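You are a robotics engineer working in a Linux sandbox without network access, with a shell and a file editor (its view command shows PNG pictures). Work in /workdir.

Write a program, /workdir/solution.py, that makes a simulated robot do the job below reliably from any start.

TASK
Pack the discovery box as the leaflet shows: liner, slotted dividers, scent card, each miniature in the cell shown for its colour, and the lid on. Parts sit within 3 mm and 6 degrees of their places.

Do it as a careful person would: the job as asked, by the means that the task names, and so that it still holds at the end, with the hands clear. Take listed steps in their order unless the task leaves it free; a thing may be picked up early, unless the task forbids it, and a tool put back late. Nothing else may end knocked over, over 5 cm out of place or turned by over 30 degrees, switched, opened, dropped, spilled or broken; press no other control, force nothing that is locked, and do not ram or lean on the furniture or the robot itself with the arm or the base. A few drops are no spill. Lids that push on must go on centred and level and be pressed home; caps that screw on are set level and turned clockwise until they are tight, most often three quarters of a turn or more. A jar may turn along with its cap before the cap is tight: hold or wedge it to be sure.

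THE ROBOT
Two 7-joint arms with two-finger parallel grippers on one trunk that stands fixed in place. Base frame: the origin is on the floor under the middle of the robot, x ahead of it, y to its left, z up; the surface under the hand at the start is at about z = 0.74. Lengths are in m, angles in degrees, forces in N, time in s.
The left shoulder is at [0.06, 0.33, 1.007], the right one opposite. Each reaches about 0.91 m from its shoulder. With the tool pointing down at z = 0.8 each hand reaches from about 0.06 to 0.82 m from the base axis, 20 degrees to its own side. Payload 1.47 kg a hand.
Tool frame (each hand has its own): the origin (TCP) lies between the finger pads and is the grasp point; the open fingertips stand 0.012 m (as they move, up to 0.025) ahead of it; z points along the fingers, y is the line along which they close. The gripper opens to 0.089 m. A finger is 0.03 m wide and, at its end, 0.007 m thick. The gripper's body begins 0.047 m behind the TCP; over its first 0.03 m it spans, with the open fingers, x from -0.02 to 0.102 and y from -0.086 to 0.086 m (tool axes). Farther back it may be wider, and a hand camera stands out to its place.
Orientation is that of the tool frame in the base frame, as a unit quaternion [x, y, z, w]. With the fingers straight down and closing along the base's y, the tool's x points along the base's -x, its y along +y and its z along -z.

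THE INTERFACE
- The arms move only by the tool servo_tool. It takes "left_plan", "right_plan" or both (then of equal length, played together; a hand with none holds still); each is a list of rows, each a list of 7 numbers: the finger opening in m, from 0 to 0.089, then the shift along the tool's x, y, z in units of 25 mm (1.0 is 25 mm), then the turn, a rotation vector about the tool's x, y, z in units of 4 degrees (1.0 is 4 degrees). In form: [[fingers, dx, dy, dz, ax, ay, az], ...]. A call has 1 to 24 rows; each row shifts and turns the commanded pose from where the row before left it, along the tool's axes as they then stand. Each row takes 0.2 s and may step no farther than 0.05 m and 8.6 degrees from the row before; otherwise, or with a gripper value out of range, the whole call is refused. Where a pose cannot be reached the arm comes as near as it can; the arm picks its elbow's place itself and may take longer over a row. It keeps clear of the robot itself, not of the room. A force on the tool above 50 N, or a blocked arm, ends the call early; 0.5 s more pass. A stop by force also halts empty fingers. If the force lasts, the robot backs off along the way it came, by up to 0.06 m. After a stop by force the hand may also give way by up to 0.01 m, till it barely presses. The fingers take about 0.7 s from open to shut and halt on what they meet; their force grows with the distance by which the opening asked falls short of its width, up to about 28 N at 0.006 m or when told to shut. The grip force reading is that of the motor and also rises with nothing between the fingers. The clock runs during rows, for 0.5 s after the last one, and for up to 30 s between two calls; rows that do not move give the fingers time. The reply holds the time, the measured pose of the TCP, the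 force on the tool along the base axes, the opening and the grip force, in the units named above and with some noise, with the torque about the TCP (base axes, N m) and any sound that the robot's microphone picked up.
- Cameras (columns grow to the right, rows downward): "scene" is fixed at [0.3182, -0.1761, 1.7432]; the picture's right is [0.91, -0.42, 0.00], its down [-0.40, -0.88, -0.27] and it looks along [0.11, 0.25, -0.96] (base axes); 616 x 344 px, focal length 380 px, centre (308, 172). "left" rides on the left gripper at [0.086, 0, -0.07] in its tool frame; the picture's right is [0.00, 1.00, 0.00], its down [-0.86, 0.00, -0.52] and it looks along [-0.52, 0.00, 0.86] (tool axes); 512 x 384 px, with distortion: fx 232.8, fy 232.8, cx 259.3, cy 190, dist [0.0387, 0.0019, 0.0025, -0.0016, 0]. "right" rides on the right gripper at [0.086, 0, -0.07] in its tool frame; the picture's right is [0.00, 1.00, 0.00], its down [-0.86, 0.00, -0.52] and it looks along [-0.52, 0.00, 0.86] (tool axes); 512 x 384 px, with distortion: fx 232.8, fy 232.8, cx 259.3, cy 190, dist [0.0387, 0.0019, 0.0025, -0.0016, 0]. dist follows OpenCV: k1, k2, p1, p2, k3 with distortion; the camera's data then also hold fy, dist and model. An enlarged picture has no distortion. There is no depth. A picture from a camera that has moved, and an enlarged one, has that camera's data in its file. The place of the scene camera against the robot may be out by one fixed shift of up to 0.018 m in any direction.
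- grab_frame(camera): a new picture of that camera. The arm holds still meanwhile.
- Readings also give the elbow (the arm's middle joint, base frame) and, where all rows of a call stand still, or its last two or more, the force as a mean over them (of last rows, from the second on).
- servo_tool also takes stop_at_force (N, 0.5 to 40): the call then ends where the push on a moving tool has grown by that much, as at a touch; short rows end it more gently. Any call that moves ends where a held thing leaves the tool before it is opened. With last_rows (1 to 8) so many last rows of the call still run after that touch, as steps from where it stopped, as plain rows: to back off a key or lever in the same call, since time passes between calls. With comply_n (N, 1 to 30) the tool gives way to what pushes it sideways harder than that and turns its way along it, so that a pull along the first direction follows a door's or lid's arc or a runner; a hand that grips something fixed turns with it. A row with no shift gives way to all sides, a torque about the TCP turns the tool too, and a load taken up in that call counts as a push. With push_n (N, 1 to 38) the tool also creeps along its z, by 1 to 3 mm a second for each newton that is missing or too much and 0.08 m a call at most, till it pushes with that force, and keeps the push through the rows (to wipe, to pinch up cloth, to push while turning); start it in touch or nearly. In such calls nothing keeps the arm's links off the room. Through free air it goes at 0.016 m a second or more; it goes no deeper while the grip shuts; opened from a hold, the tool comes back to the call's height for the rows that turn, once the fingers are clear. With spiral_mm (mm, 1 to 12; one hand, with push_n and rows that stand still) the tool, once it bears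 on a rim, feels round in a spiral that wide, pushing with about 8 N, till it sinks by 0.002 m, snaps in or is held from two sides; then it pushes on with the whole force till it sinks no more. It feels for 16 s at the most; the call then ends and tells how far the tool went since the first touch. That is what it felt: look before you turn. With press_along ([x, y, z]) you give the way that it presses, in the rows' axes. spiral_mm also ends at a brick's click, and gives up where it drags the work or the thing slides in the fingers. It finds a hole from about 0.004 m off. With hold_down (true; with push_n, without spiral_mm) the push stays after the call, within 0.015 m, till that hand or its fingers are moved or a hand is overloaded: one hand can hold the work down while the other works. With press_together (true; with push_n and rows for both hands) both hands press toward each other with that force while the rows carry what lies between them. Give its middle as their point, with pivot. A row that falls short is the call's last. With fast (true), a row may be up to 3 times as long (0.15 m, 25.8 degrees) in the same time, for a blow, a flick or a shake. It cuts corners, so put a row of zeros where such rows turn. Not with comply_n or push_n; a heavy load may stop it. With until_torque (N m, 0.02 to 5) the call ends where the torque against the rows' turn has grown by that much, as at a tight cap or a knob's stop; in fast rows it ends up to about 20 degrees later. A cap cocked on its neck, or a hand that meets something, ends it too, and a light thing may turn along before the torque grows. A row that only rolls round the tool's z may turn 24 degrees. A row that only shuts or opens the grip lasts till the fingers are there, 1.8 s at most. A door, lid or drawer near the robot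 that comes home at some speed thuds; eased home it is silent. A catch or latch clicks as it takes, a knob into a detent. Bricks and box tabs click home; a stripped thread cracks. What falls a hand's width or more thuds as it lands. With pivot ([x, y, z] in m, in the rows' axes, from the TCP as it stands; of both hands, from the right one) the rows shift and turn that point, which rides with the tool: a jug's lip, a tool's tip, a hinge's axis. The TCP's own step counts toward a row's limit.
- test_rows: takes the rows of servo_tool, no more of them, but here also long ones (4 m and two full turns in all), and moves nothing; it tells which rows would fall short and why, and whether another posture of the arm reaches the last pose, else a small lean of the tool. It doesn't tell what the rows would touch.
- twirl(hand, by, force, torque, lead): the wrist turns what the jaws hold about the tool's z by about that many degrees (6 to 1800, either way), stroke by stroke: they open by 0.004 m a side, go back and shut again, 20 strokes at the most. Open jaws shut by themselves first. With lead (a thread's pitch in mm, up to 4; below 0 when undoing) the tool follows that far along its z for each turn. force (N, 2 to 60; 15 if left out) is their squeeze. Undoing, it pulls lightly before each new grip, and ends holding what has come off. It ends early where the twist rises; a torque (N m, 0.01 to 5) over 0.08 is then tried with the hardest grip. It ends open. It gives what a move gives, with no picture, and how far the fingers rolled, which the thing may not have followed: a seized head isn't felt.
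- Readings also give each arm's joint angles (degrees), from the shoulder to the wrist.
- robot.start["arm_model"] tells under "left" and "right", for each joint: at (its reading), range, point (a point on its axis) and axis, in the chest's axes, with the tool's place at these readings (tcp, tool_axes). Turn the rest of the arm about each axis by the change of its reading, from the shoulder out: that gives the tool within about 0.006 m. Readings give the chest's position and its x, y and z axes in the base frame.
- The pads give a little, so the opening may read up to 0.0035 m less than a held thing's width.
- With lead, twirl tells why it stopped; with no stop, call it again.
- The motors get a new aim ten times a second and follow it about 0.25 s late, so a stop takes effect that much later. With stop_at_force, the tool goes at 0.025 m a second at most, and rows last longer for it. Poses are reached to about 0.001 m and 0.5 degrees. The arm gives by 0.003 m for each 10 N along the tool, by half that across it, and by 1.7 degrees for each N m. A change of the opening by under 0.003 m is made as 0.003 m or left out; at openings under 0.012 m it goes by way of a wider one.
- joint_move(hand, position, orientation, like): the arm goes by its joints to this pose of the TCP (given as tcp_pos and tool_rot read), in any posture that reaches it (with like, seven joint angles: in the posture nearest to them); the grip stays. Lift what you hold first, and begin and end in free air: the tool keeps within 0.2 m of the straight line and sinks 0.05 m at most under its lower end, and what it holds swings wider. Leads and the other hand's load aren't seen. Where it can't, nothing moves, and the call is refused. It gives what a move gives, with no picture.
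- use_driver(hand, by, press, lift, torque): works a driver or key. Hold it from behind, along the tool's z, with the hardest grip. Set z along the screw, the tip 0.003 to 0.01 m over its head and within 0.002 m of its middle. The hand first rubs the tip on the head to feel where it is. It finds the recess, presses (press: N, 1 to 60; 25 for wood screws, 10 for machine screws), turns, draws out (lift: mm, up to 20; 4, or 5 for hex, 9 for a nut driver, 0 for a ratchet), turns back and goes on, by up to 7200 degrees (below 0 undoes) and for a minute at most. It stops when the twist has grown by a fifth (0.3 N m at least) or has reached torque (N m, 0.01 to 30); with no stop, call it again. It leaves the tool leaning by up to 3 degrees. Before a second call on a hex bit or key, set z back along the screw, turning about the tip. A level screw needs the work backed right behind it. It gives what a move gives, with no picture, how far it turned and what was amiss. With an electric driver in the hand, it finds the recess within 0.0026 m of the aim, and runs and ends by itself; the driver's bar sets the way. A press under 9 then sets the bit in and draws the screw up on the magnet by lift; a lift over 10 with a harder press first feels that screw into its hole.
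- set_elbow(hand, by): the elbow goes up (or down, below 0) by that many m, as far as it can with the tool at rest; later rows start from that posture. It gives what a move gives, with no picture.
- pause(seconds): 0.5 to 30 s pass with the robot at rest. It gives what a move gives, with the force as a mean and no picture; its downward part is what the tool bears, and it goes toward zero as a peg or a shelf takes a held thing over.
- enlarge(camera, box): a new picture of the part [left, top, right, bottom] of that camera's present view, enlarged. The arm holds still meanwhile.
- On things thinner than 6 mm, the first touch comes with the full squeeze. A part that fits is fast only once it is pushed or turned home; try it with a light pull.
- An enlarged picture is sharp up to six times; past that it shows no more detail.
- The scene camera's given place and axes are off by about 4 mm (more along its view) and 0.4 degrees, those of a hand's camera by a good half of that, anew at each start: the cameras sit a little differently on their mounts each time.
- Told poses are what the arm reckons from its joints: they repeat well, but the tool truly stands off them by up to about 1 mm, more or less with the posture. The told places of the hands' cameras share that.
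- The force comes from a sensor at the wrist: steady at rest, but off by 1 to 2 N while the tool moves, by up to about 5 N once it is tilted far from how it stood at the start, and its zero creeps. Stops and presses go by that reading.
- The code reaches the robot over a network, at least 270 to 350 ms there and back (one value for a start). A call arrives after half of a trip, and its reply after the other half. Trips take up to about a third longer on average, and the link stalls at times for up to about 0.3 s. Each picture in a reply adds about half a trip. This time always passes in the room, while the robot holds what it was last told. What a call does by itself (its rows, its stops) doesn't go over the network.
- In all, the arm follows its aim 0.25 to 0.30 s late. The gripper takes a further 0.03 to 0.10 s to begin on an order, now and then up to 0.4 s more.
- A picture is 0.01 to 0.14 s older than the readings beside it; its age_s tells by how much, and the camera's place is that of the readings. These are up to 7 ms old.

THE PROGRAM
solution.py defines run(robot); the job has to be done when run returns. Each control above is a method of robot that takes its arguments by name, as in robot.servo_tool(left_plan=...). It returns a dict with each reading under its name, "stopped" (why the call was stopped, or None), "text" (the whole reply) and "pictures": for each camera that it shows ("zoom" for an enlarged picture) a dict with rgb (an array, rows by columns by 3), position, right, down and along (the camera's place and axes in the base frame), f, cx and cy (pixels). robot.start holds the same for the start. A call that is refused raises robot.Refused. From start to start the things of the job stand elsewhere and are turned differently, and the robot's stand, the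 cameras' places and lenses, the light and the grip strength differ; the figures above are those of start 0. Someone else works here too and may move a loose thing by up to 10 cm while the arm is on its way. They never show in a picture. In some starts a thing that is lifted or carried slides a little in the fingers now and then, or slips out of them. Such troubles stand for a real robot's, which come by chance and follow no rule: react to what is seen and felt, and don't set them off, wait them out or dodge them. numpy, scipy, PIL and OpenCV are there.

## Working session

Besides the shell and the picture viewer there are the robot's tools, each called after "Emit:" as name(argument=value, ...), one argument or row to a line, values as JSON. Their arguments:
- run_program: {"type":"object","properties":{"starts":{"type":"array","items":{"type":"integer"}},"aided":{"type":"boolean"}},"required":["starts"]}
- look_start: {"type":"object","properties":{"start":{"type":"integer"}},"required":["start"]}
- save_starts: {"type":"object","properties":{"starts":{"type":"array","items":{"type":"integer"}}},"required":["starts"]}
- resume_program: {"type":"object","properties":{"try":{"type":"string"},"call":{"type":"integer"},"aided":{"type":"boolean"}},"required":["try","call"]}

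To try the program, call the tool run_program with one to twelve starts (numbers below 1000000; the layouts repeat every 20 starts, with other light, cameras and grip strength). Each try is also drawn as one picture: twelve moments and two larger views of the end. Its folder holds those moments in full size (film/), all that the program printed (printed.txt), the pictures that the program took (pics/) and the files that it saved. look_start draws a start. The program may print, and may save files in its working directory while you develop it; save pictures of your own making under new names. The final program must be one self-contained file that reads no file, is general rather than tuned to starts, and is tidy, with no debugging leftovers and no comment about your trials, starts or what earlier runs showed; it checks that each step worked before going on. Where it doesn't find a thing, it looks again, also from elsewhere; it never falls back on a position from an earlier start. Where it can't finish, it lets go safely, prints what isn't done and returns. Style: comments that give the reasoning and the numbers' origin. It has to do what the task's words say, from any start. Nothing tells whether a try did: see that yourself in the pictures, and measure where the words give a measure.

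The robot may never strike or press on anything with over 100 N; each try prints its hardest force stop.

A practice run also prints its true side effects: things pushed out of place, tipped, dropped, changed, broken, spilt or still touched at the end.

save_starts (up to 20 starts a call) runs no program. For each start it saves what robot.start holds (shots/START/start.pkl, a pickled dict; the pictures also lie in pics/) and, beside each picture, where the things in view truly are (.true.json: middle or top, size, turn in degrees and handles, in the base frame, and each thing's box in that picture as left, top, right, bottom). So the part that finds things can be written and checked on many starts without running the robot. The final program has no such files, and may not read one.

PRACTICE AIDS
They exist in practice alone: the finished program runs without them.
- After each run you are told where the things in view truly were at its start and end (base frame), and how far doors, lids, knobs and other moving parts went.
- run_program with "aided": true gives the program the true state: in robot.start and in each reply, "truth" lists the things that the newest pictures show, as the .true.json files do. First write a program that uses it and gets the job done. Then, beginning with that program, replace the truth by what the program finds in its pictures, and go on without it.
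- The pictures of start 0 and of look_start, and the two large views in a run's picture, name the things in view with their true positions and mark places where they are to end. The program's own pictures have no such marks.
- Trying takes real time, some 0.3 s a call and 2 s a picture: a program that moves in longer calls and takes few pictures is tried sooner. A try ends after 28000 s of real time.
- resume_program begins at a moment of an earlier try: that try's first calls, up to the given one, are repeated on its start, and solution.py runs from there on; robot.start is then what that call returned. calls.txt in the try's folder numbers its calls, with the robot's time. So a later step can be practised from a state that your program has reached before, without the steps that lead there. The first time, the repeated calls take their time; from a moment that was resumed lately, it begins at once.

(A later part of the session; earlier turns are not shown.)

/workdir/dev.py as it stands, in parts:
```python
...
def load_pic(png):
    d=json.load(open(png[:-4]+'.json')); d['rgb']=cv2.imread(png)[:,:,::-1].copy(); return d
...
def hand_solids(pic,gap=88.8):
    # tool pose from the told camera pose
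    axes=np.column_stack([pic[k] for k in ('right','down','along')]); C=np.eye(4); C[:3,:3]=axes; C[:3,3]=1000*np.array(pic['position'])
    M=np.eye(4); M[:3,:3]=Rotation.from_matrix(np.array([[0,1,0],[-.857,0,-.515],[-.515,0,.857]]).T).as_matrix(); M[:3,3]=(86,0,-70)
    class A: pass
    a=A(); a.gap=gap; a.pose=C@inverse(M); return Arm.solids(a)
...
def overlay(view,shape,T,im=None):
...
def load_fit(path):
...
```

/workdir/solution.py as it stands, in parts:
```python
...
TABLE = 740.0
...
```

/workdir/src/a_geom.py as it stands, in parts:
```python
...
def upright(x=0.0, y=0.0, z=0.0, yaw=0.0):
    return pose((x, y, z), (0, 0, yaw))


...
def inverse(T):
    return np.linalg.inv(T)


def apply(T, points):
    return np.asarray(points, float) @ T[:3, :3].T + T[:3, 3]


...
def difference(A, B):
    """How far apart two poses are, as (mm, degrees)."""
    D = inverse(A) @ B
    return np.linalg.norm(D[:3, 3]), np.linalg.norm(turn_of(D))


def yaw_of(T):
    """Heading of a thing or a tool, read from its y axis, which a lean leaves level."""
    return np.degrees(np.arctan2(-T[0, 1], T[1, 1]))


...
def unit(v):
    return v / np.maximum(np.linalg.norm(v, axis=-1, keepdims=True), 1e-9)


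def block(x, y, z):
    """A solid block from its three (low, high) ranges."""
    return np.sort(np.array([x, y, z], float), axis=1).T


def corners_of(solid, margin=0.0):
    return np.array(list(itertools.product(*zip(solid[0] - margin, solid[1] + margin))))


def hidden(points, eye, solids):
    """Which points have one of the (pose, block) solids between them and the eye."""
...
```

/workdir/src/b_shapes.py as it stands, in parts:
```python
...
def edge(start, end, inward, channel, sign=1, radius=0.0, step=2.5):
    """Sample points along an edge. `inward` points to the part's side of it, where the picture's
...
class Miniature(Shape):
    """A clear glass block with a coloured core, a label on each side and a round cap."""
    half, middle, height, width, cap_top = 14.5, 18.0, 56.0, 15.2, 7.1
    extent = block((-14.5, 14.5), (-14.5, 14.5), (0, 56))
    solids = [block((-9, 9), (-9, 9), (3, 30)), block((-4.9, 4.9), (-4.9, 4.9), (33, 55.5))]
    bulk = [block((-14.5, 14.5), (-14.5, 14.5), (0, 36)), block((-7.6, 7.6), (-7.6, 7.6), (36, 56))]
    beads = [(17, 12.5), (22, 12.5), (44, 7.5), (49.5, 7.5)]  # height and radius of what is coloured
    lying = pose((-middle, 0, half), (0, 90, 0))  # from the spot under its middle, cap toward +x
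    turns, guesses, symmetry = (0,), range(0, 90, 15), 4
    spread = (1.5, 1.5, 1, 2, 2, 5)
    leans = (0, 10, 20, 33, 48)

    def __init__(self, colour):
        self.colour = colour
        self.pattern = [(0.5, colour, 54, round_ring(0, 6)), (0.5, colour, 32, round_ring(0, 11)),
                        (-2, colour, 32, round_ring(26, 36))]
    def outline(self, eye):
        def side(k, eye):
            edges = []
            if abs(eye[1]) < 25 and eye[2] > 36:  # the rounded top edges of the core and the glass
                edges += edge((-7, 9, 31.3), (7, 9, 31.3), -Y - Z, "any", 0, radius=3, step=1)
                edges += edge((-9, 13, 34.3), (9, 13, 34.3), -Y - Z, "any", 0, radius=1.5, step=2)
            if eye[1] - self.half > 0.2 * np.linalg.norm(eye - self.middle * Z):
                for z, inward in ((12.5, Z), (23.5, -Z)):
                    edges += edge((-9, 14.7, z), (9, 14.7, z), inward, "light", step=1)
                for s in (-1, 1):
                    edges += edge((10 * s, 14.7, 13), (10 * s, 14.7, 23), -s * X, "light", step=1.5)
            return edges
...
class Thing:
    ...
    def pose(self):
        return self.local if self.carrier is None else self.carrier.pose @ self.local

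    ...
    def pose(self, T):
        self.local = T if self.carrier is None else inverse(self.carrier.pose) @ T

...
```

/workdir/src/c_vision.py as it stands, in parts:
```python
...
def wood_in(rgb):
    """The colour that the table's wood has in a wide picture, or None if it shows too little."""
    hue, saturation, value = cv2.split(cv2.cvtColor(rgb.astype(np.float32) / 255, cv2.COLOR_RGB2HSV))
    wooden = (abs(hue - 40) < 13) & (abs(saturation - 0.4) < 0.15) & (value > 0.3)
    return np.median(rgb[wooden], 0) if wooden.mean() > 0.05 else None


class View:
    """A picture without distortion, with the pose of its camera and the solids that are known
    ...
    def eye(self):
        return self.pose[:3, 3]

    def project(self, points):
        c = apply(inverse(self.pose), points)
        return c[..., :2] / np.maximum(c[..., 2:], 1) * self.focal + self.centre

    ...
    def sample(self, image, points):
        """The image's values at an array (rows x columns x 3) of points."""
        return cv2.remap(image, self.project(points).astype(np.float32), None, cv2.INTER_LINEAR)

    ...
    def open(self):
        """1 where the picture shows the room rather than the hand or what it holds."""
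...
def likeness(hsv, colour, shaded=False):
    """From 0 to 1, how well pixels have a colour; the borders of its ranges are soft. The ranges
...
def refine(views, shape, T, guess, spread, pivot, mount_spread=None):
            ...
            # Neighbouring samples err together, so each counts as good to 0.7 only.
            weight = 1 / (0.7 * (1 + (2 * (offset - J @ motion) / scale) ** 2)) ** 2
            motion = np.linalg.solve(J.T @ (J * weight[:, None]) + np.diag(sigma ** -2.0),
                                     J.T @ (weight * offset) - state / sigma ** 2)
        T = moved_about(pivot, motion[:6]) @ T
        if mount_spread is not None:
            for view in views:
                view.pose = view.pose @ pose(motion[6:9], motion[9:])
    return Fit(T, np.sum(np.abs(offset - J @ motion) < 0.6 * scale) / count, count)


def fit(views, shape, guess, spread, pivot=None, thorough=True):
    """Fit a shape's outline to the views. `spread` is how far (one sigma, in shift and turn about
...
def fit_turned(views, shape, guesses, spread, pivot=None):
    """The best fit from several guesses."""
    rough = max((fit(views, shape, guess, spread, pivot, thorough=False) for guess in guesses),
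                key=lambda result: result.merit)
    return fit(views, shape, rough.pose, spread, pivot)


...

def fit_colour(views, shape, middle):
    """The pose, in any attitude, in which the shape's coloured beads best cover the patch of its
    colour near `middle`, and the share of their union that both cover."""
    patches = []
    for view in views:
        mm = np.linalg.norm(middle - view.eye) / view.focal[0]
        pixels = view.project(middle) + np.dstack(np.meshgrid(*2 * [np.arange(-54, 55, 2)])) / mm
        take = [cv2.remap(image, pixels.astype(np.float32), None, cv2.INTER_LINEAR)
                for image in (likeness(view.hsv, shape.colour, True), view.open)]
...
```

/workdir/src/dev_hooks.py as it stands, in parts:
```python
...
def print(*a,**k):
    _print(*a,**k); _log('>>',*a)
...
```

```bash
cd /workdir && python3 - <<'E'
p='src/c_vision.py'; s=open(p).read()
a=s.index('def fit_colour(views')
s=s[:a]+'''class Patch:
    """The colours that a view shows round a point, at 2 mm a pixel."""
    grid = np.dstack(np.meshgrid(*2 * [np.arange(-40, 41)]))

    def __init__(self, view, point, colour):
        self.toward = unit(view.eye - point)
        right = unit(np.cross(self.toward, view.pose[:3, 1]))
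        self.axes = np.column_stack([right, np.cross(self.toward, right)]) / 2
        points = point + self.grid @ (4 * self.axes.T)
        self.open = view.sample(view.open, points)
        self.layers = [self.open * view.sample(likeness(view.hsv, c, True), points)
                       for c in (colour, "white")]

    def scores(self, shape, R, shifts):
        """How well the shape, turned by R and with its middle so shifted, explains the patch."""
        masks = np.zeros((3, 49, 49), np.float32)  # its colour, white, and all of it
        toward = self.toward @ R
        faces = sorted(shape.faces, key=lambda face: face[2].mean(0) @ toward * face[0] ** 0)
        for layer, normal, corners in faces:
            # Glass that is seen at a flat angle mirrors the table instead of showing the core.
            weight = 1 if normal is None else np.clip((normal @ toward - 0.3) / 0.4, 0, 1)
            pixels = 16 * (24 + (corners - shape.middle * Z) @ R.T @ self.axes)
            hull = cv2.convexHull(pixels.astype(np.int32))
            for k, mask in enumerate(masks):
                if weight or k == 2:
                    cv2.fillConvexPoly(mask, hull, float(k == 2 or weight * (k == layer)), shift=4)
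        halo = cv2.dilate(masks[2], np.ones((7, 7))) - masks[2]
        score = (cv2.filter2D(self.layers[0], -1, masks[0] - 0.5 * halo)
                 + cv2.filter2D(self.layers[1], -1, 1.5 * masks[1])
                 - cv2.filter2D(self.open, -1, 0.35 * (masks[0] + 1.5 * masks[1])))
        return ndimage.map_coordinates(score, (40 + shifts @ self.axes).T[::-1], order=1)


def fit_fallen(views, shape, point):
    """Fit a miniature in any attitude within 30 of a point. Its colours, tried in all attitudes
    about 15 degrees apart, give the likeliest poses; its edges decide between them."""
    patches = [Patch(view, point, shape.colour) for view in views]
    shifts = np.array(list(itertools.product(np.arange(-30, 31, 3.0), repeat=3)))
    shifts = shifts[shifts[:, 2] + point[2] > TABLE + shape.half - 3]
    found = []
    for tilt, roll in itertools.product((0, 20, 40, 60, 75, 90, 105, 125, 150, 180), (0, 30, 60)):
        for heading in np.linspace(0, 360, int(24 * np.sin(np.radians(tilt))) + 1, endpoint=False):
            T = upright(yaw=heading) @ pose(turn=(0, tilt, 0)) @ upright(yaw=roll)
            score = sum(patch.scores(shape, T[:3, :3], shifts) for patch in patches)
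            level = tilt == 0 or (tilt, roll) == (90, 0)
            found.append((-score.max() * (1.1 if level else 1),
                          pose(point + shifts[score.argmax()]) @ T @ upright(z=-shape.middle)))
    fits = [fit(views, shape, T, (1.5, 1.5, 1.5, 5, 5, 8), T @ upright(z=25), thorough=False)
            for _, T in sorted(found, key=lambda option: option[0])[:8]]
    T = max(fits, key=lambda result: result.merit).pose
    fit_fallen.dbg = sorted(found, key=lambda option: option[0])[:8], fits
    return fit(views, shape, T, (1, 1, 1, 3, 3, 4), T @ upright(z=25))

'''
s=s.replace("face[2].mean(0) @ toward * face[0] ** 0","face[2].mean(0) @ toward")
open(p,'w').write(s)
p='src/b_shapes.py'; s=open(p).read()
s=s.replace('''    beads = [(17, 12.5), (22, 12.5), (44, 7.5), (49.5, 7.5)]  # height and radius of what is coloured
''','''    # (0 for its colour or 1 for white, normal, corners) of the cap, the core's ends and sides,
    # and the labels
    faces = [(0, None, np.array([(7.5 * np.cos(a), 7.5 * np.sin(a), z)
                                 for a in np.arange(8) * np.pi / 4 for z in (38, 56)]))]
    faces += [(0, s * Z, corners_of(block((-11, 11), (-11, 11), (z, z)))) for s, z in ((1, 34), (-1, 4))]
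    faces += [(layer, apply(upright(yaw=yaw), Y), apply(upright(yaw=yaw), corners_of(side)))
              for yaw in range(0, 360, 90)
              for layer, side in ((0, block((-11, 11), (12, 12), (4, 33))),
                                  (1, block((-10, 10), (14.7, 14.7), (12.5, 23.5))))]
''')
open(p,'w').write(s)
E
cat > t11.py <<'E'
from dev import *
R='runs/013_start120/pics/'
w=wood_in(load_pic(R+'258_left.png')['rgb'])
M=pose((0.53,-1.48,-0.46))
import re
print(re.findall(r'mount.*',open('runs/013_start120/log.txt').read()))
vs=[View(p,M,solids=hand_solids(p),wood=w) for p in [load_pic(R+f+'.png') for f in ['256_zoom','260_zoom','267_zoom']]]
ims=[]
for colour,c in (('orange',(571,-72,761)),('blue',(532,-69,784))):
    t0=time.time(); sh=Miniature(colour); r=fit_fallen(vs,sh,np.array(c,float))
    for (s,T),f in zip(*fit_fallen.dbg): print('   ',round(-s),apply(T,(0,0,28)).round(0),T[:3,2].round(2),T[2,:2].round(2),'->',apply(f.pose,(0,0,28)).round(0),f.pose[:3,2].round(2),round(f.matched,2),f.count)
    print(colour,apply(r.pose,(0,0,28)).round(1),r.pose[:3,2].round(2),r.pose[2,:2].round(2),round(r.matched,2),r.count,time.time()-t0)
    ims+=[overlay(v,sh,r.pose) for v in vs]
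grid(ims,3)
E
python3 t11.py
```

```text
['mount [0.9, 0.98, 2.78, -0.04, 0.03, 0.01]', 'mount [0.53, -1.48, -0.46, 0.02, -0.03, -0.0]']
    233 [562. -92. 755.] [0.31 0.95 0.  ] [-1.  0.] -> [562. -90. 755.] [ 0.32  0.95 -0.  ] 0.91 382
    187 [564. -90. 758.] [0.25 0.93 0.26] [-0.97  0.  ] -> [563. -87. 758.] [0.31 0.92 0.22] 0.6 382
    185 [564. -88. 755.] [0.48 0.84 0.26] [-0.97  0.  ] -> [563. -88. 757.] [0.36 0.91 0.18] 0.58 382
    184 [558. -88. 752.] [0.54 0.84 0.  ] [-0.87  0.5 ] -> [557. -88. 754.] [0.53 0.85 0.01] 0.44 378
    177 [561. -88. 758.] [0.48 0.84 0.26] [-0.84  0.48] -> [564. -86. 757.] [0.44 0.86 0.26] 0.39 378
    173 [565. -85. 757.] [0.32 0.81 0.5 ] [-0.87  0.  ] -> [564. -86. 758.] [0.31 0.88 0.35] 0.55 382
    163 [561. -83. 757.] [0.54 0.68 0.5 ] [-0.75  0.43] -> [561. -82. 759.] [0.59 0.65 0.48] 0.38 378
    148 [560. -86. 758.] [0.68 0.68 0.26] [-0.84  0.48] -> [560. -86. 758.] [0.61 0.75 0.24] 0.36 378
orange [562.  -90.2 755.3] [ 0.32  0.95 -0.  ] [-1.   -0.02] 0.92 382 6.39385986328125
    147 [532. -68. 772.] [ 0.26 -0.22  0.94] [-0.17  0.3 ] -> [530. -68. 771.] [ 0.16 -0.17  0.97] 0.41 250
    147 [531. -68. 774.] [ 0.45 -0.45  0.77] [-0.64  0.  ] -> [530. -67. 774.] [ 0.43 -0.48  0.76] 0.39 246
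    147 [532. -71. 775.] [ 0.26 -0.22  0.94] [-0.3   0.17] -> [532. -71. 775.] [ 0.24 -0.11  0.96] 0.3 200
    145 [532. -69. 767.] [0. 0. 1.] [0. 0.] -> [532. -70. 768.] [ 0.02 -0.04  1.  ] 0.42 254
    142 [529. -68. 766.] [ 0.26 -0.22  0.94] [-0.34  0.  ] -> [527. -67. 768.] [ 0.2  -0.15  0.97] 0.45 296
    140 [530. -65. 766.] [-0.25  0.43 -0.87] [-0.43  0.25] -> [528. -65. 767.] [-0.2   0.46 -0.87] 0.38 86
    140 [533. -69. 772.] [ 0.06 -0.34  0.94] [-0.3   0.17] -> [533. -70. 773.] [ 0.09 -0.12  0.99] 0.42 250
    139 [526. -62. 757.] [-0.25  0.43 -0.87] [-0.5  0. ] -> [527. -62. 757.] [-0.23  0.41 -0.88] 0.56 79
blue [526.1 -62.5 756.7] [-0.26  0.41 -0.87] [-0.49 -0.  ] 0.62 79 5.362940073013306
```

View /workdir/v/a.png

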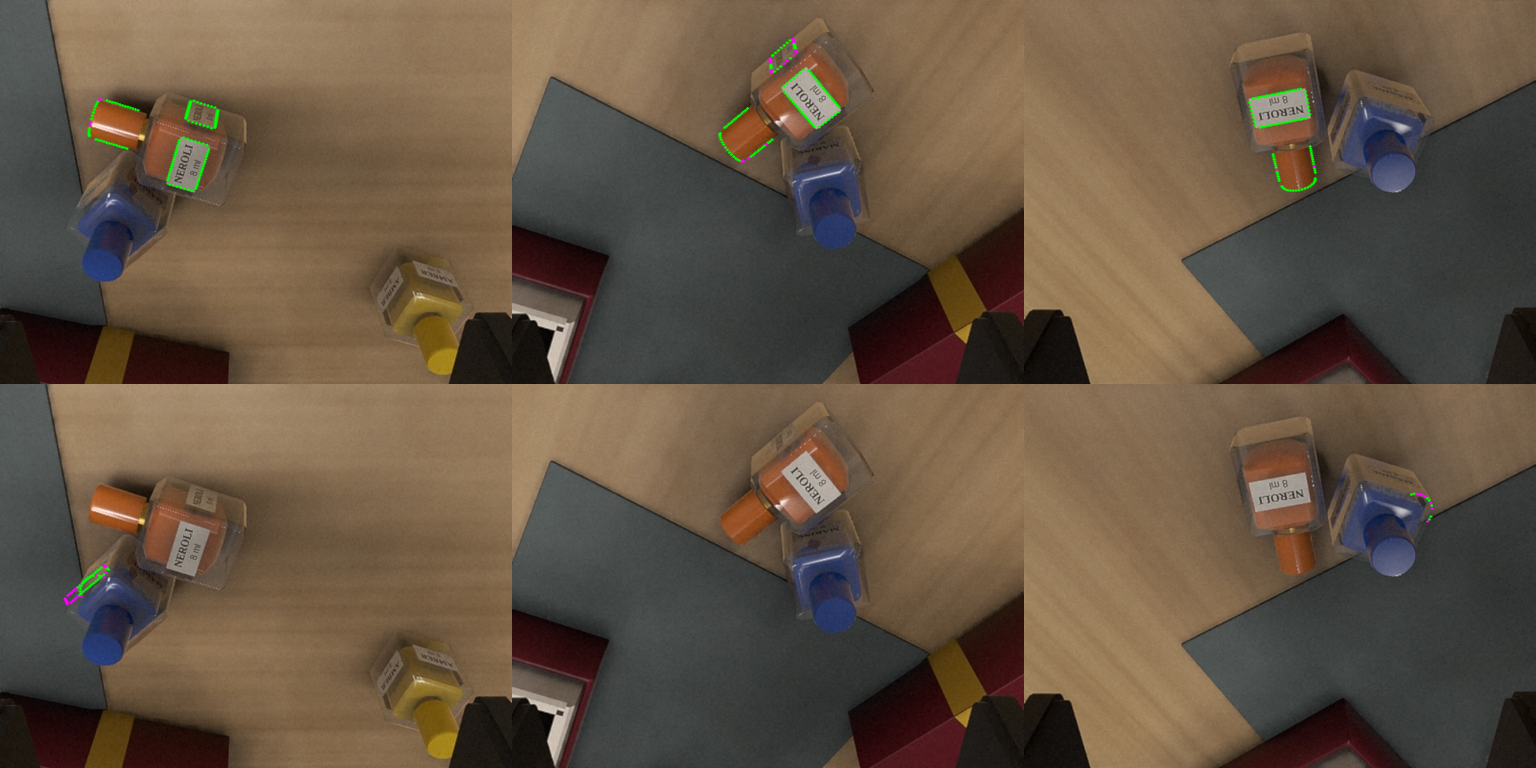

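```bash
cd /workdir && python3 - <<'E'
p='src/c_vision.py'; s=open(p).read()
s=s.replace("< 0.6 * scale) / count, count)","< 0.6 * scale) / count, count / len(views))")
s=s.replace('''    fits = [fit(views, shape, T, (1.5, 1.5, 1.5, 5, 5, 8), T @ upright(z=25), thorough=False)
            for _, T in sorted(found, key=lambda option: option[0])[:8]]
''','''    # From above, its colours hardly tell how a standing one is turned.
    guesses = [found[0][1] @ upright(yaw=turn) for turn in shape.guesses]
    guesses += [T for _, T in sorted(found, key=lambda option: option[0])[:6]]
    fits = [fit(views, shape, T, (1.5, 1.5, 1.5, 5, 5, 8), T @ upright(z=25), thorough=False)
            for T in guesses]
''')
s=s.replace("fit_fallen.dbg = sorted(found, key=lambda option: option[0])[:8], fits","fit_fallen.dbg = [(0,T) for T in guesses], fits")
open(p,'w').write(s)
E
python3 t11.py
```

```text
['mount [0.9, 0.98, 2.78, -0.04, 0.03, 0.01]', 'mount [0.53, -1.48, -0.46, 0.02, -0.03, -0.0]']
    0 [568. -81. 765.] [0. 0. 1.] [0. 0.] -> [567. -79. 766.] [-0.02  0.01  1.  ] 0.39 68.0
    0 [568. -81. 765.] [0. 0. 1.] [0. 0.] -> [567. -80. 765.] [ 0.01 -0.01  1.  ] 0.37 68.0
    0 [568. -81. 765.] [0. 0. 1.] [0. 0.] -> [568. -79. 765.] [ 0.   -0.01  1.  ] 0.31 83.33333333333333
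    0 [568. -81. 765.] [0. 0. 1.] [0. 0.] -> [569. -82. 766.] [-0.02  0.    1.  ] 0.37 83.33333333333333
    0 [568. -81. 765.] [0. 0. 1.] [0. 0.] -> [566. -83. 766.] [-0.01  0.02  1.  ] 0.39 98.66666666666667
    0 [568. -81. 765.] [0. 0. 1.] [0. 0.] -> [564. -83. 767.] [-0.02  0.01  1.  ] 0.38 98.66666666666667
    0 [562. -92. 755.] [0.31 0.95 0.  ] [-1.  0.] -> [562. -90. 755.] [ 0.32  0.95 -0.  ] 0.91 127.33333333333333
    0 [564. -90. 758.] [0.25 0.93 0.26] [-0.97  0.  ] -> [563. -87. 758.] [0.31 0.92 0.22] 0.6 127.33333333333333
    0 [564. -88. 755.] [0.48 0.84 0.26] [-0.97  0.  ] -> [563. -88. 757.] [0.36 0.91 0.18] 0.58 127.33333333333333
    0 [558. -88. 752.] [0.54 0.84 0.  ] [-0.87  0.5 ] -> [557. -88. 754.] [0.53 0.85 0.01] 0.44 126.0
    0 [561. -88. 758.] [0.48 0.84 0.26] [-0.84  0.48] -> [564. -86. 757.] [0.44 0.86 0.26] 0.39 126.0
    0 [565. -85. 757.] [0.32 0.81 0.5 ] [-0.87  0.  ] -> [564. -86. 758.] [0.31 0.88 0.35] 0.55 127.33333333333333
orange [562.  -90.2 755.3] [ 0.32  0.95 -0.  ] [-1.   -0.02] 0.92 127.33333333333333 6.798259735107422
    0 [532. -69. 767.] [0. 0. 1.] [0. 0.] -> [533. -70. 768.] [-0.   -0.05  1.  ] 0.41 84.66666666666667
    0 [532. -69. 767.] [0. 0. 1.] [0. 0.] -> [532. -69. 768.] [ 0.01 -0.06  1.  ] 0.55 83.33333333333333
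    0 [532. -69. 767.] [0. 0. 1.] [0. 0.] -> [532. -70. 768.] [ 0.02 -0.04  1.  ] 0.42 84.66666666666667
    0 [532. -69. 767.] [0. 0. 1.] [0. 0.] -> [533. -72. 768.] [-0.02  0.04  1.  ] 0.44 84.66666666666667
    0 [532. -69. 767.] [0. 0. 1.] [0. 0.] -> [533. -71. 768.] [-0. -0.  1.] 0.44 83.33333333333333
    0 [532. -69. 767.] [0. 0. 1.] [0. 0.] -> [532. -71. 768.] [ 0.03 -0.    1.  ] 0.45 98.66666666666667
    0 [532. -68. 772.] [ 0.26 -0.22  0.94] [-0.17  0.3 ] -> [530. -68. 771.] [ 0.16 -0.17  0.97] 0.41 83.33333333333333
    0 [531. -68. 774.] [ 0.45 -0.45  0.77] [-0.64  0.  ] -> [530. -67. 774.] [ 0.43 -0.48  0.76] 0.39 82.0
    0 [532. -71. 775.] [ 0.26 -0.22  0.94] [-0.3   0.17] -> [532. -71. 775.] [ 0.24 -0.11  0.96] 0.3 66.66666666666667
    0 [532. -69. 767.] [0. 0. 1.] [0. 0.] -> [532. -70. 768.] [ 0.02 -0.04  1.  ] 0.42 84.66666666666667
    0 [529. -68. 766.] [ 0.26 -0.22  0.94] [-0.34  0.  ] -> [527. -67. 768.] [ 0.2  -0.15  0.97] 0.45 98.66666666666667
    0 [530. -65. 766.] [-0.25  0.43 -0.87] [-0.43  0.25] -> [528. -65. 767.] [-0.2   0.46 -0.87] 0.38 28.666666666666668
blue [532.3 -69.2 768.4] [ 0.01 -0.06  1.  ] [0.03 0.06] 0.56 83.33333333333333 6.463997840881348
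```

View /workdir/v/a.png

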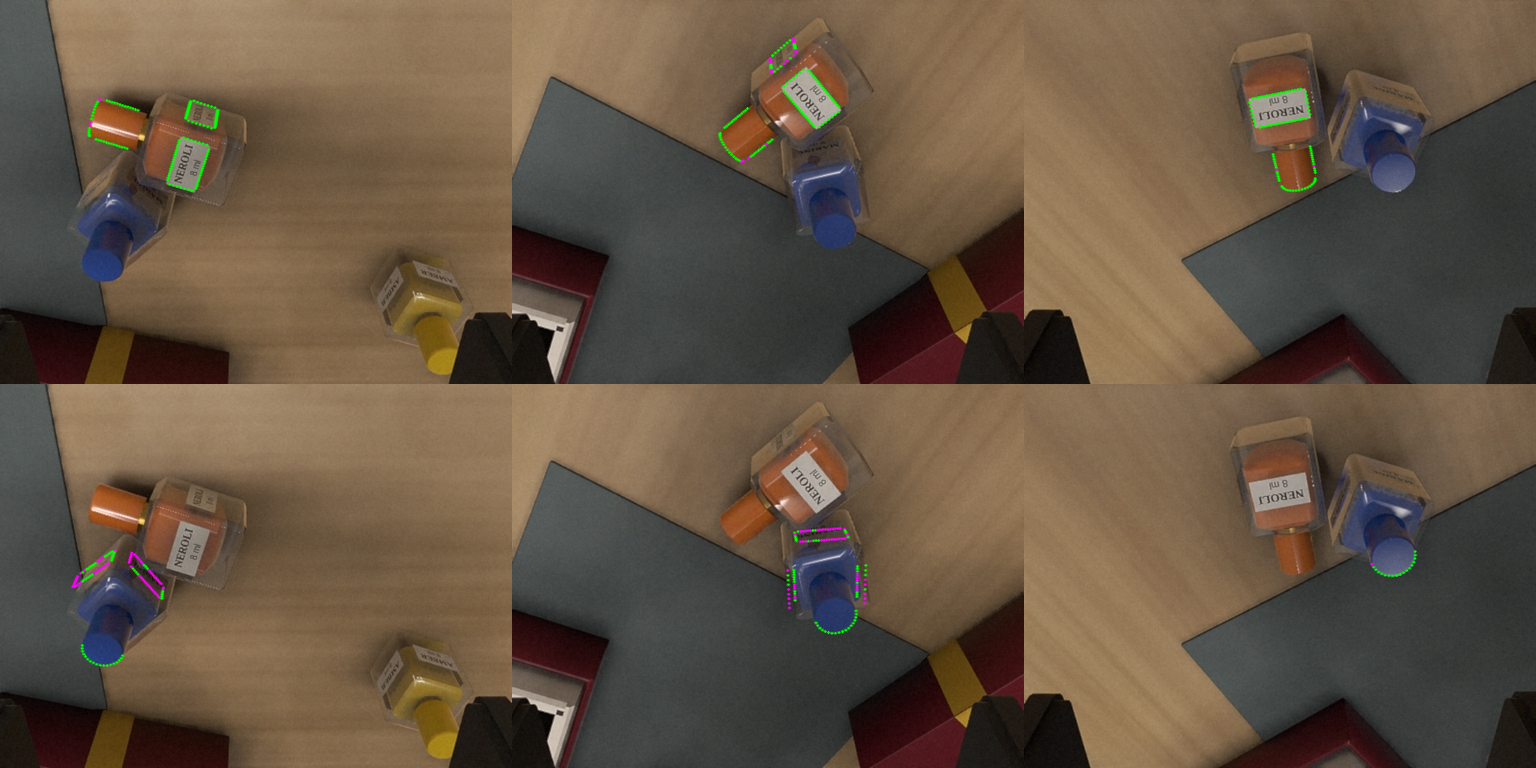

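```bash
cd /workdir && cat > t13.py <<'E'
from dev import *
import collections
# contrast profiles across candidate edges of well fitted upright miniatures
prof=collections.defaultdict(list); ims=[]
for f in sorted(glob.glob('runs/013_*/fits/*Miniature.pkl')):
    d=load_fit(f)
    if d['pivot'] is not None or d['matched']<0.93: continue
    v=d['views'][0]; T=d['result']; eye=apply(inverse(T),v.eye)
    if len(ims)<12:
        c=v.project(apply(T,(0,0,28))).astype(int); im=v.rgb[:,:,::-1].copy()
        im=cv2.resize(cv2.copyMakeBorder(im,80,80,80,80,0)[c[1]:c[1]+160,c[0]:c[0]+160],None,fx=2.4,fy=2.4,interpolation=cv2.INTER_CUBIC); ims.append(im)
    for k in range(4):
        R=upright(yaw=90*k); e=apply(inverse(R),eye); ang=np.degrees(np.arctan2(e[1]-12,e[2]-34))
        ys=np.arange(8,18,0.25); xs=np.r_[-7:7.1:1]
        P=np.array([[(x,y,34) for y in ys] for x in xs]); W=apply(T@R,P)
        ok=~hidden(W[:,16],v.eye,[(T,block((-8,8),(-8,8),(36,56)))]+v.solids)
        if ok.sum()<4: continue
        s=v.sample(v.image,W)[ok]; g=np.linalg.norm(s[:,2:]-s[:,:-2],axis=2).mean(0)
        prof[int(round(ang/10)*10)].append(g/g.max())
print(ys[1:-1][::2])
for a in sorted(prof):
    g=np.array(prof[a]); print(a,len(g),(g.mean(0)[::2]*10).round().astype(int),np.sort(ys[1:-1][g.argmax(1)]))
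grid(ims,4)
E
python3 t13.py
```

```text
[ 8.25  8.75  9.25  9.75 10.25 10.75 11.25 11.75 12.25 12.75 13.25 13.75
 14.25 14.75 15.25 15.75 16.25 16.75 17.25]
-20 9 [1 1 1 1 1 4 9 7 3 1 1 1 2 1 1 1 1 1 1] [11.25 11.25 11.25 11.25 11.25 11.5  11.5  11.75 11.75]
-10 9 [2 2 2 2 2 1 4 9 4 3 1 1 4 4 1 1 0 0 0] [10.   11.5  11.5  11.75 11.75 11.75 11.75 11.75 12.25]
0 8 [2 2 2 2 3 2 4 6 7 3 2 2 3 6 3 2 1 1 1] [11.25 11.75 11.75 12.   12.25 14.5  14.75 15.  ]
10 12 [2 2 2 3 2 2 3 2 6 6 4 3 3 8 3 2 4 4 5] [ 9.5  12.25 12.5  12.75 14.75 14.75 14.75 14.75 14.75 15.   15.   17.  ]
20 22 [2 3 4 6 6 5 3 1 2 5 3 2 2 3 2 1 1 1 1] [ 8.75  9.5   9.5   9.5   9.5   9.5   9.75  9.75 10.   10.   10.25 10.5
 10.75 11.   11.   11.5  12.75 12.75 13.   13.   13.   17.5 ]
30 1 [ 7 10  6  5  5  3  1  1  1  3  3  1  0  1  1  0  1  1  1] [8.5]
```

View /workdir/v/a.png

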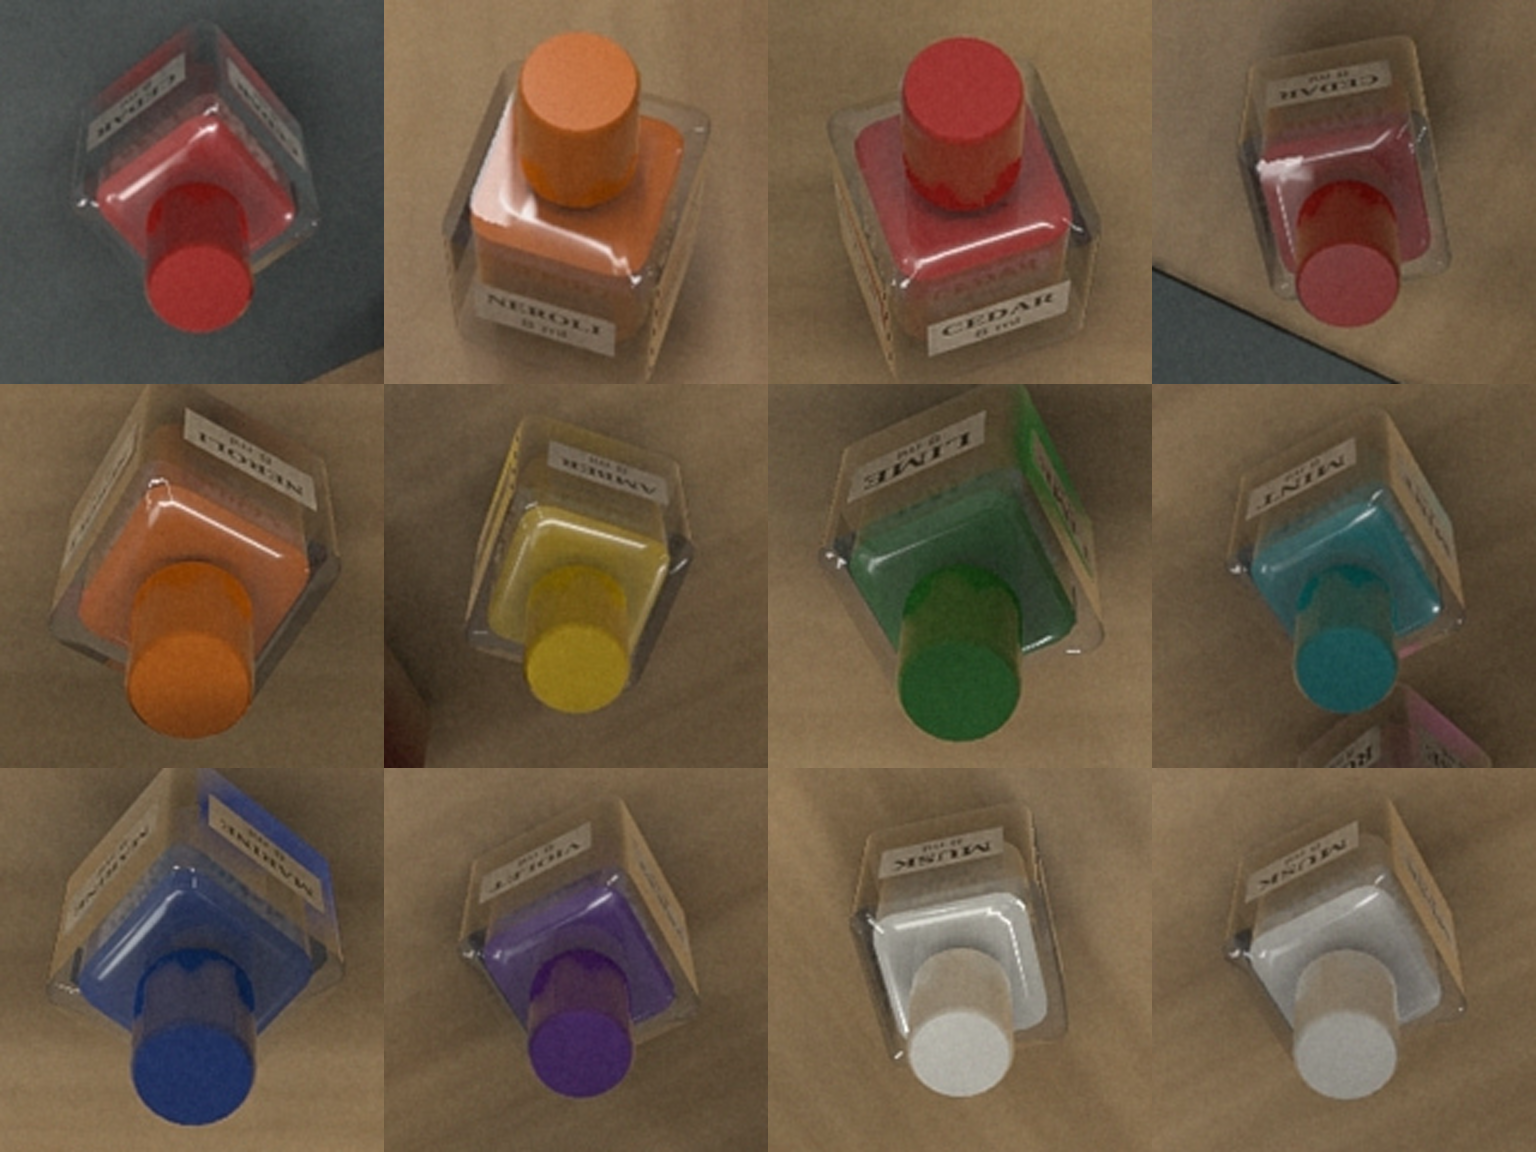

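```bash
cd /workdir && python3 - <<'E'
p='src/b_shapes.py'; s=open(p).read()
s=s.replace('''            if abs(eye[1]) < 25 and eye[2] > 36:  # the rounded top edges of the core and the glass
                edges += edge((-7, 9, 31.3), (7, 9, 31.3), -Y - Z, "any", 0, radius=3, step=1)
                edges += edge((-9, 13, 34.3), (9, 13, 34.3), -Y - Z, "any", 0, radius=1.5, step=2)
''','''            if 36 - eye[2] < eye[1] < 25:  # the rounded top edges of the core and the glass
                edges += edge((-7, 9, 31.3), (7, 9, 31.3), -Y - Z, "any", 0, radius=3, step=1)
            if abs(eye[1]) < 25 and eye[2] > 36:
                edges += edge((-9, 13, 34.3), (9, 13, 34.3), -Y - Z, "any", 0, radius=1.5, step=2)
''')
s=s.replace("> 0.2 * np.linalg.norm(eye - self.middle * Z)","> LAB * np.linalg.norm(eye - self.middle * Z)")
open(p,'w').write(s)
E
cat > t14.py <<'E'
import dev
from dev import *
for lab in (0.2,0.27):
  dev.LAB=lab; out=[]; held=[]
  for f in sorted(glob.glob('runs/01[23]_*/fits/*Miniature.pkl')):
    d=load_fit(f); sh=d['shape']
    if d['pivot'] is not None:
        r=fit(d['views'],sh,d['guess'],d['spread'],d['pivot']); held.append((round(r.matched,2),int(r.count),round(difference(r.pose,d['result'])[0],1))); continue
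    rs=[fit(d['views'],sh,d['guess']@upright(yaw=y+7),sh.spread,thorough=False) for y in sh.guesses]
    b=max(rs,key=lambda r:r.merit); w=[r.merit for r in rs if abs((yaw_of(r.pose)-yaw_of(b.pose)+45)%90-45)>6]
    out.append(f'{b.merit:.2f}/{max(w):.2f}({d["matched"]:.2f},{(yaw_of(d["result"])-yaw_of(b.pose)+45)%90-45:.0f})')
  print(lab,*out); print(held)
E
python3 t14.py; sed -i 's/> LAB \*/> 0.25 */' src/b_shapes.py; python3 t11.py | grep -v "^  "
```

```text
0.2 0.81/0.41(1.00,-0) 0.81/0.44(1.00,-0) 0.81/0.51(1.00,4) 0.80/0.50(1.00,-0) 0.81/0.43(0.81,-0) 0.86/0.47(0.98,-0) 0.77/0.38(0.99,-2) 0.48/0.42(0.50,1) 0.36/0.36(0.41,9) 0.46/0.39(0.52,-5) 0.81/0.43(1.00,-0) 0.85/0.48(0.99,0) 0.81/0.45(1.00,1) 0.81/0.45(1.00,-0) 0.81/0.44(1.00,1) 0.81/0.45(1.00,-0) 0.86/0.44(0.99,0) 0.77/0.46(0.73,-2) 0.80/0.50(1.00,0) 0.78/0.45(0.89,0) 0.85/0.45(1.00,-0) 0.81/0.48(1.00,0) 0.84/0.39(1.00,-0) 0.87/0.44(1.00,-0) 0.83/0.44(0.98,-0) 0.81/0.42(0.92,1) 0.81/0.44(1.00,-1) 0.79/0.43(1.00,-0) 0.83/0.43(0.94,0) 0.81/0.44(1.00,0) 0.83/0.47(1.00,-0) 0.80/0.48(1.00,-0)
[(np.float64(0.91), 70, np.float64(0.0)), (np.float64(0.8), 69, np.float64(0.0)), (np.float64(0.93), 69, np.float64(0.0)), (np.float64(0.97), 68, np.float64(0.0)), (np.float64(0.97), 68, np.float64(0.0)), (np.float64(0.97), 68, np.float64(0.0)), (np.float64(0.94), 81, np.float64(0.2)), (np.float64(0.96), 67, np.float64(0.0)), (np.float64(0.82), 80, np.float64(0.0)), (np.float64(0.99), 68, np.float64(0.0)), (np.float64(0.97), 67, np.float64(0.0)), (np.float64(0.96), 67, np.float64(0.0)), (np.float64(0.88), 67, np.float64(0.0)), (np.float64(0.97), 67, np.float64(0.0)), (np.float64(0.93), 68, np.float64(0.0)), (np.float64(0.81), 80, np.float64(0.0)), (np.float64(0.9), 68, np.float64(0.0)), (np.float64(0.96), 67, np.float64(0.0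)), (np.float64(0.96), 70, np.float64(0.0)), (np.float64(0.91), 68, np.float64(0.0)), (np.float64(0.97), 68, np.float64(0.0)), (np.float64(0.96), 68, np.float64(0.0))]
0.27 0.81/0.41(1.00,-0) 0.81/0.44(1.00,-0) 0.54/0.53(1.00,7) 0.80/0.50(1.00,-0) 0.81/0.43(0.81,-0) 0.81/0.47(0.98,0) 0.77/0.38(0.99,-2) 0.48/0.42(0.50,1) 0.36/0.36(0.41,9) 0.46/0.39(0.52,-5) 0.81/0.43(1.00,-0) 0.85/0.48(0.99,0) 0.81/0.52(1.00,1) 0.81/0.46(1.00,-0) 0.81/0.52(1.00,1) 0.81/0.46(1.00,-0) 0.80/0.44(0.99,-1) 0.63/0.62(0.73,3) 0.80/0.56(1.00,0) 0.63/0.48(0.89,5) 0.85/0.46(1.00,-0) 0.81/0.52(1.00,0) 0.84/0.46(1.00,-0) 0.81/0.44(1.00,0) 0.83/0.44(0.98,-0) 0.81/0.42(0.92,1) 0.81/0.49(1.00,-1) 0.79/0.54(1.00,-0) 0.83/0.43(0.94,0) 0.81/0.47(1.00,0) 0.83/0.48(1.00,-0) 0.80/0.48(1.00,-0)
[(np.float64(0.91), 70, np.float64(0.0)), (np.float64(0.8), 69, np.float64(0.0)), (np.float64(0.93), 69, np.float64(0.0)), (np.float64(0.97), 68, np.float64(0.0)), (np.float64(0.97), 68, np.float64(0.0)), (np.float64(0.97), 68, np.float64(0.0)), (np.float64(0.94), 81, np.float64(0.2)), (np.float64(0.96), 67, np.float64(0.0)), (np.float64(0.82), 80, np.float64(0.0)), (np.float64(0.99), 68, np.float64(0.0)), (np.float64(0.97), 67, np.float64(0.0)), (np.float64(0.96), 67, np.float64(0.0)), (np.float64(0.88), 67, np.float64(0.0)), (np.float64(0.97), 67, np.float64(0.0)), (np.float64(0.93), 68, np.float64(0.0)), (np.float64(0.81), 80, np.float64(0.0)), (np.float64(0.9), 68, np.float64(0.0)), (np.float64(0.96), 67, np.float64(0.0)), (np.float64(0.96), 70, np.float64(0.0)), (np.float64(0.91), 68, np.float64(0.0)), (np.float64(0.97), 68, np.float64(0.0)), (np.float64(0.96), 68, np.float64(0.0))]
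['mount [0.9, 0.98, 2.78, -0.04, 0.03, 0.01]', 'mount [0.53, -1.48, -0.46, 0.02, -0.03, -0.0]']
orange [561.9 -90.2 755.3] [ 0.33  0.95 -0.  ] [-1.   -0.02] 0.97 110.66666666666667 5.4956018924713135
blue [530.1 -67.4 773.7] [ 0.44 -0.49  0.75] [-0.65 -0.04] 0.61 69.33333333333333 5.621157884597778
```

```bash
cd /workdir && sed -i 's/> 0.25 \* np.linalg.norm(eye - self.middle/> 0.2 * np.linalg.norm(eye - self.middle/' src/b_shapes.py; python3 t11.py | tail -13
```

```text
    0 [532. -69. 767.] [0. 0. 1.] [0. 0.] -> [532. -71. 768.] [0.01 0.01 1.  ] 0.41 113.0
    0 [532. -69. 767.] [0. 0. 1.] [0. 0.] -> [532. -69. 768.] [ 0.01 -0.05  1.  ] 0.56 111.66666666666667
    0 [532. -69. 767.] [0. 0. 1.] [0. 0.] -> [532. -70. 768.] [ 0.04 -0.03  1.  ] 0.52 95.66666666666667
    0 [532. -69. 767.] [0. 0. 1.] [0. 0.] -> [533. -72. 768.] [-0.01  0.03  1.  ] 0.44 101.66666666666667
    0 [532. -69. 767.] [0. 0. 1.] [0. 0.] -> [533. -71. 768.] [-0.01 -0.    1.  ] 0.45 96.0
    0 [532. -69. 767.] [0. 0. 1.] [0. 0.] -> [532. -71. 768.] [0.01 0.01 1.  ] 0.43 106.66666666666667
    0 [532. -68. 772.] [ 0.26 -0.22  0.94] [-0.17  0.3 ] -> [530. -66. 773.] [ 0.21 -0.25  0.94] 0.37 94.33333333333333
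    0 [531. -68. 774.] [ 0.45 -0.45  0.77] [-0.64  0.  ] -> [530. -67. 774.] [ 0.49 -0.45  0.75] 0.49 86.33333333333333
    0 [532. -71. 775.] [ 0.26 -0.22  0.94] [-0.3   0.17] -> [531. -70. 775.] [ 0.24 -0.11  0.96] 0.32 80.66666666666667
    0 [532. -69. 767.] [0. 0. 1.] [0. 0.] -> [532. -70. 768.] [ 0.04 -0.03  1.  ] 0.52 95.66666666666667
    0 [529. -68. 766.] [ 0.26 -0.22  0.94] [-0.34  0.  ] -> [527. -67. 768.] [ 0.2  -0.15  0.97] 0.45 107.0
    0 [530. -65. 766.] [-0.25  0.43 -0.87] [-0.43  0.25] -> [528. -65. 767.] [-0.2   0.46 -0.87] 0.38 28.666666666666668
blue [532.4 -69.4 768.4] [ 0.01 -0.06  1.  ] [0.03 0.05] 0.58 95.0 6.296995401382446
```

View /workdir/v/a.png

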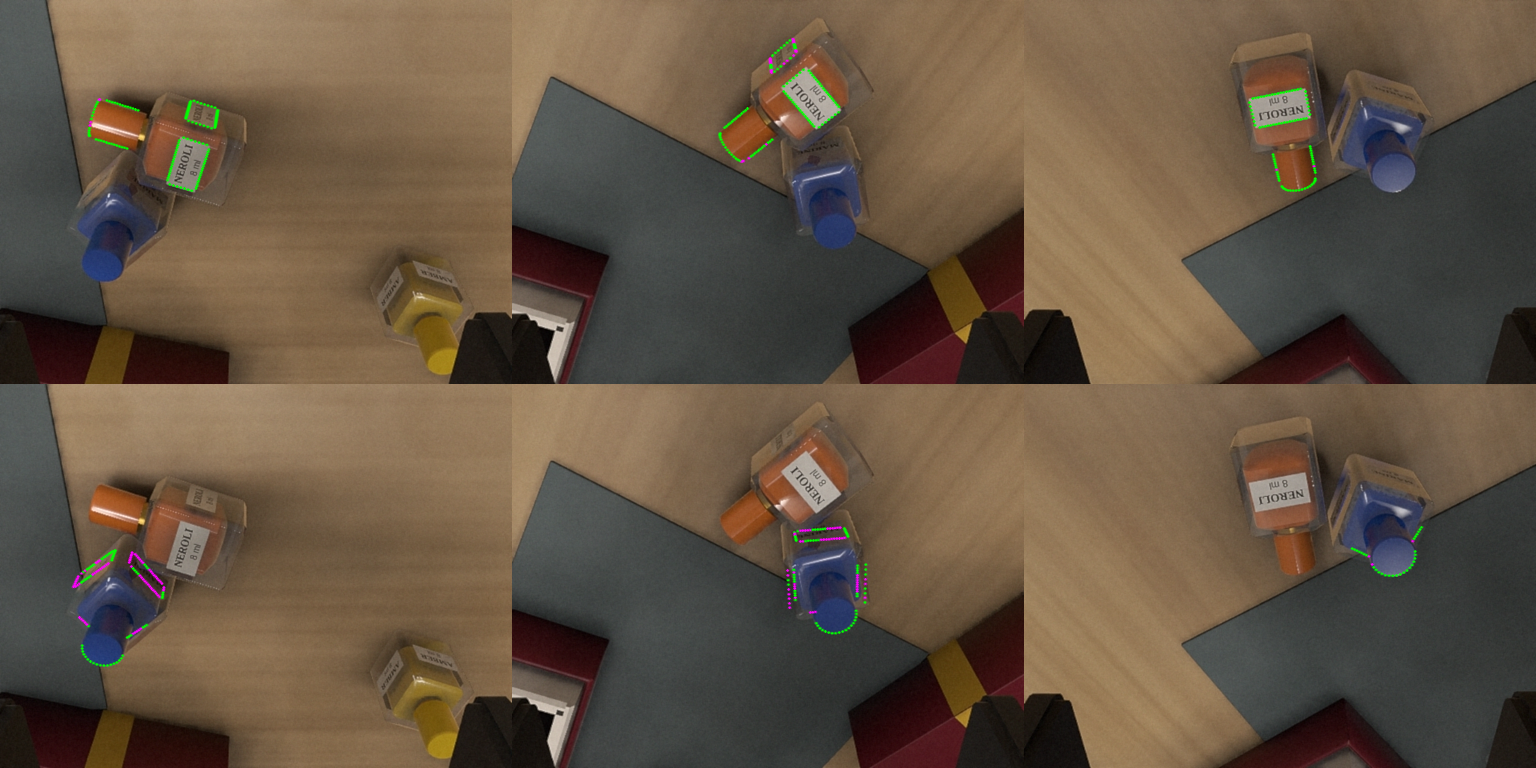

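```bash
cd /workdir && python3 - <<'E'
p='src/c_vision.py'; s=open(p).read()
a=s.index("    # From above, its colours hardly tell")
s=s[:a]+'''    # From above, its colours hardly tell how a standing one is turned.
    standing = [found[0][1] @ upright(yaw=turn) for turn in shape.guesses]
    fits = [fit_turned(views, shape, standing, (2, 2, 2, 1.5, 1.5, 5), found[0][1] @ upright(z=45))]
    fits += [fit(views, shape, T, (1.5, 1.5, 1.5, 5, 5, 8), T @ upright(z=25), thorough=rank < 3)
             for rank, (_, T) in enumerate(sorted(found, key=lambda option: option[0])[:8])]
    T = max(fits, key=lambda result: result.merit).pose
    fit_fallen.dbg = [(0,f.pose) for f in fits], fits
    return fit(views, shape, T, (1, 1, 1, 3, 3, 4), T @ upright(z=25))

'''
open(p,'w').write(s)
E
python3 t11.py
```

```text
['mount [0.9, 0.98, 2.78, -0.04, 0.03, 0.01]', 'mount [0.53, -1.48, -0.46, 0.02, -0.03, -0.0]']
    0 [565. -80. 766.] [-0.01  0.01  1.  ] [ 0.01 -0.01] -> [565. -80. 766.] [-0.01  0.01  1.  ] 0.35 118.0
    0 [562. -90. 755.] [ 0.32  0.95 -0.  ] [-1.   -0.02] -> [562. -90. 755.] [ 0.32  0.95 -0.  ] 0.91 127.33333333333333
    0 [563. -87. 758.] [0.31 0.92 0.22] [-0.97 -0.03] -> [563. -87. 758.] [0.31 0.92 0.22] 0.6 127.33333333333333
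    0 [562. -90. 755.] [ 0.33  0.95 -0.  ] [-1.   -0.02] -> [562. -90. 755.] [ 0.33  0.95 -0.  ] 0.92 127.33333333333333
    0 [557. -88. 754.] [0.53 0.85 0.01] [-0.88  0.47] -> [557. -88. 754.] [0.53 0.85 0.01] 0.45 126.0
    0 [564. -86. 757.] [0.44 0.86 0.26] [-0.85  0.46] -> [564. -86. 757.] [0.44 0.86 0.26] 0.39 126.0
    0 [564. -86. 758.] [0.31 0.88 0.35] [-0.94 -0.03] -> [564. -86. 758.] [0.31 0.88 0.35] 0.54 127.33333333333333
    0 [561. -81. 759.] [0.58 0.65 0.49] [-0.72  0.49] -> [561. -81. 759.] [0.58 0.65 0.49] 0.4 130.66666666666666
    0 [560. -85. 758.] [0.61 0.75 0.24] [-0.83  0.5 ] -> [560. -85. 758.] [0.61 0.75 0.24] 0.34 126.0
orange [562.  -90.2 755.3] [ 0.32  0.95 -0.  ] [-1.   -0.02] 0.92 127.33333333333333 10.355568170547485
    0 [533. -75. 769.] [0.01 0.   1.  ] [-0.01  0.  ] -> [533. -75. 769.] [0.01 0.   1.  ] 0.53 96.0
    0 [530. -66. 771.] [ 0.17 -0.22  0.96] [-0.03  0.28] -> [530. -66. 771.] [ 0.17 -0.22  0.96] 0.46 90.0
    0 [530. -67. 774.] [ 0.49 -0.45  0.75] [-0.65 -0.1 ] -> [530. -67. 774.] [ 0.49 -0.45  0.75] 0.49 86.33333333333333
    0 [534. -70. 776.] [ 0.19 -0.13  0.97] [-0.21  0.11] -> [534. -70. 776.] [ 0.19 -0.13  0.97] 0.36 81.0
    0 [532. -70. 768.] [ 0.04 -0.03  1.  ] [-0.01  0.05] -> [532. -70. 768.] [ 0.04 -0.03  1.  ] 0.52 95.66666666666667
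    0 [527. -67. 768.] [ 0.2  -0.15  0.97] [-0.25 -0.04] -> [527. -67. 768.] [ 0.2  -0.15  0.97] 0.45 107.0
    0 [528. -65. 767.] [-0.2   0.46 -0.87] [-0.43  0.25] -> [528. -65. 767.] [-0.2   0.46 -0.87] 0.38 28.666666666666668
    0 [533. -70. 772.] [ 0.08 -0.12  0.99] [-0.14  0.03] -> [533. -70. 772.] [ 0.08 -0.12  0.99] 0.41 96.33333333333333
    0 [527. -62. 757.] [-0.23  0.41 -0.88] [-0.47 -0.02] -> [527. -62. 757.] [-0.23  0.41 -0.88] 0.56 26.333333333333332
blue [532.5 -73.4 768.9] [0.01 0.1  1.  ] [-0.07 -0.07] 0.55 112.33333333333333 9.48029637336731
```

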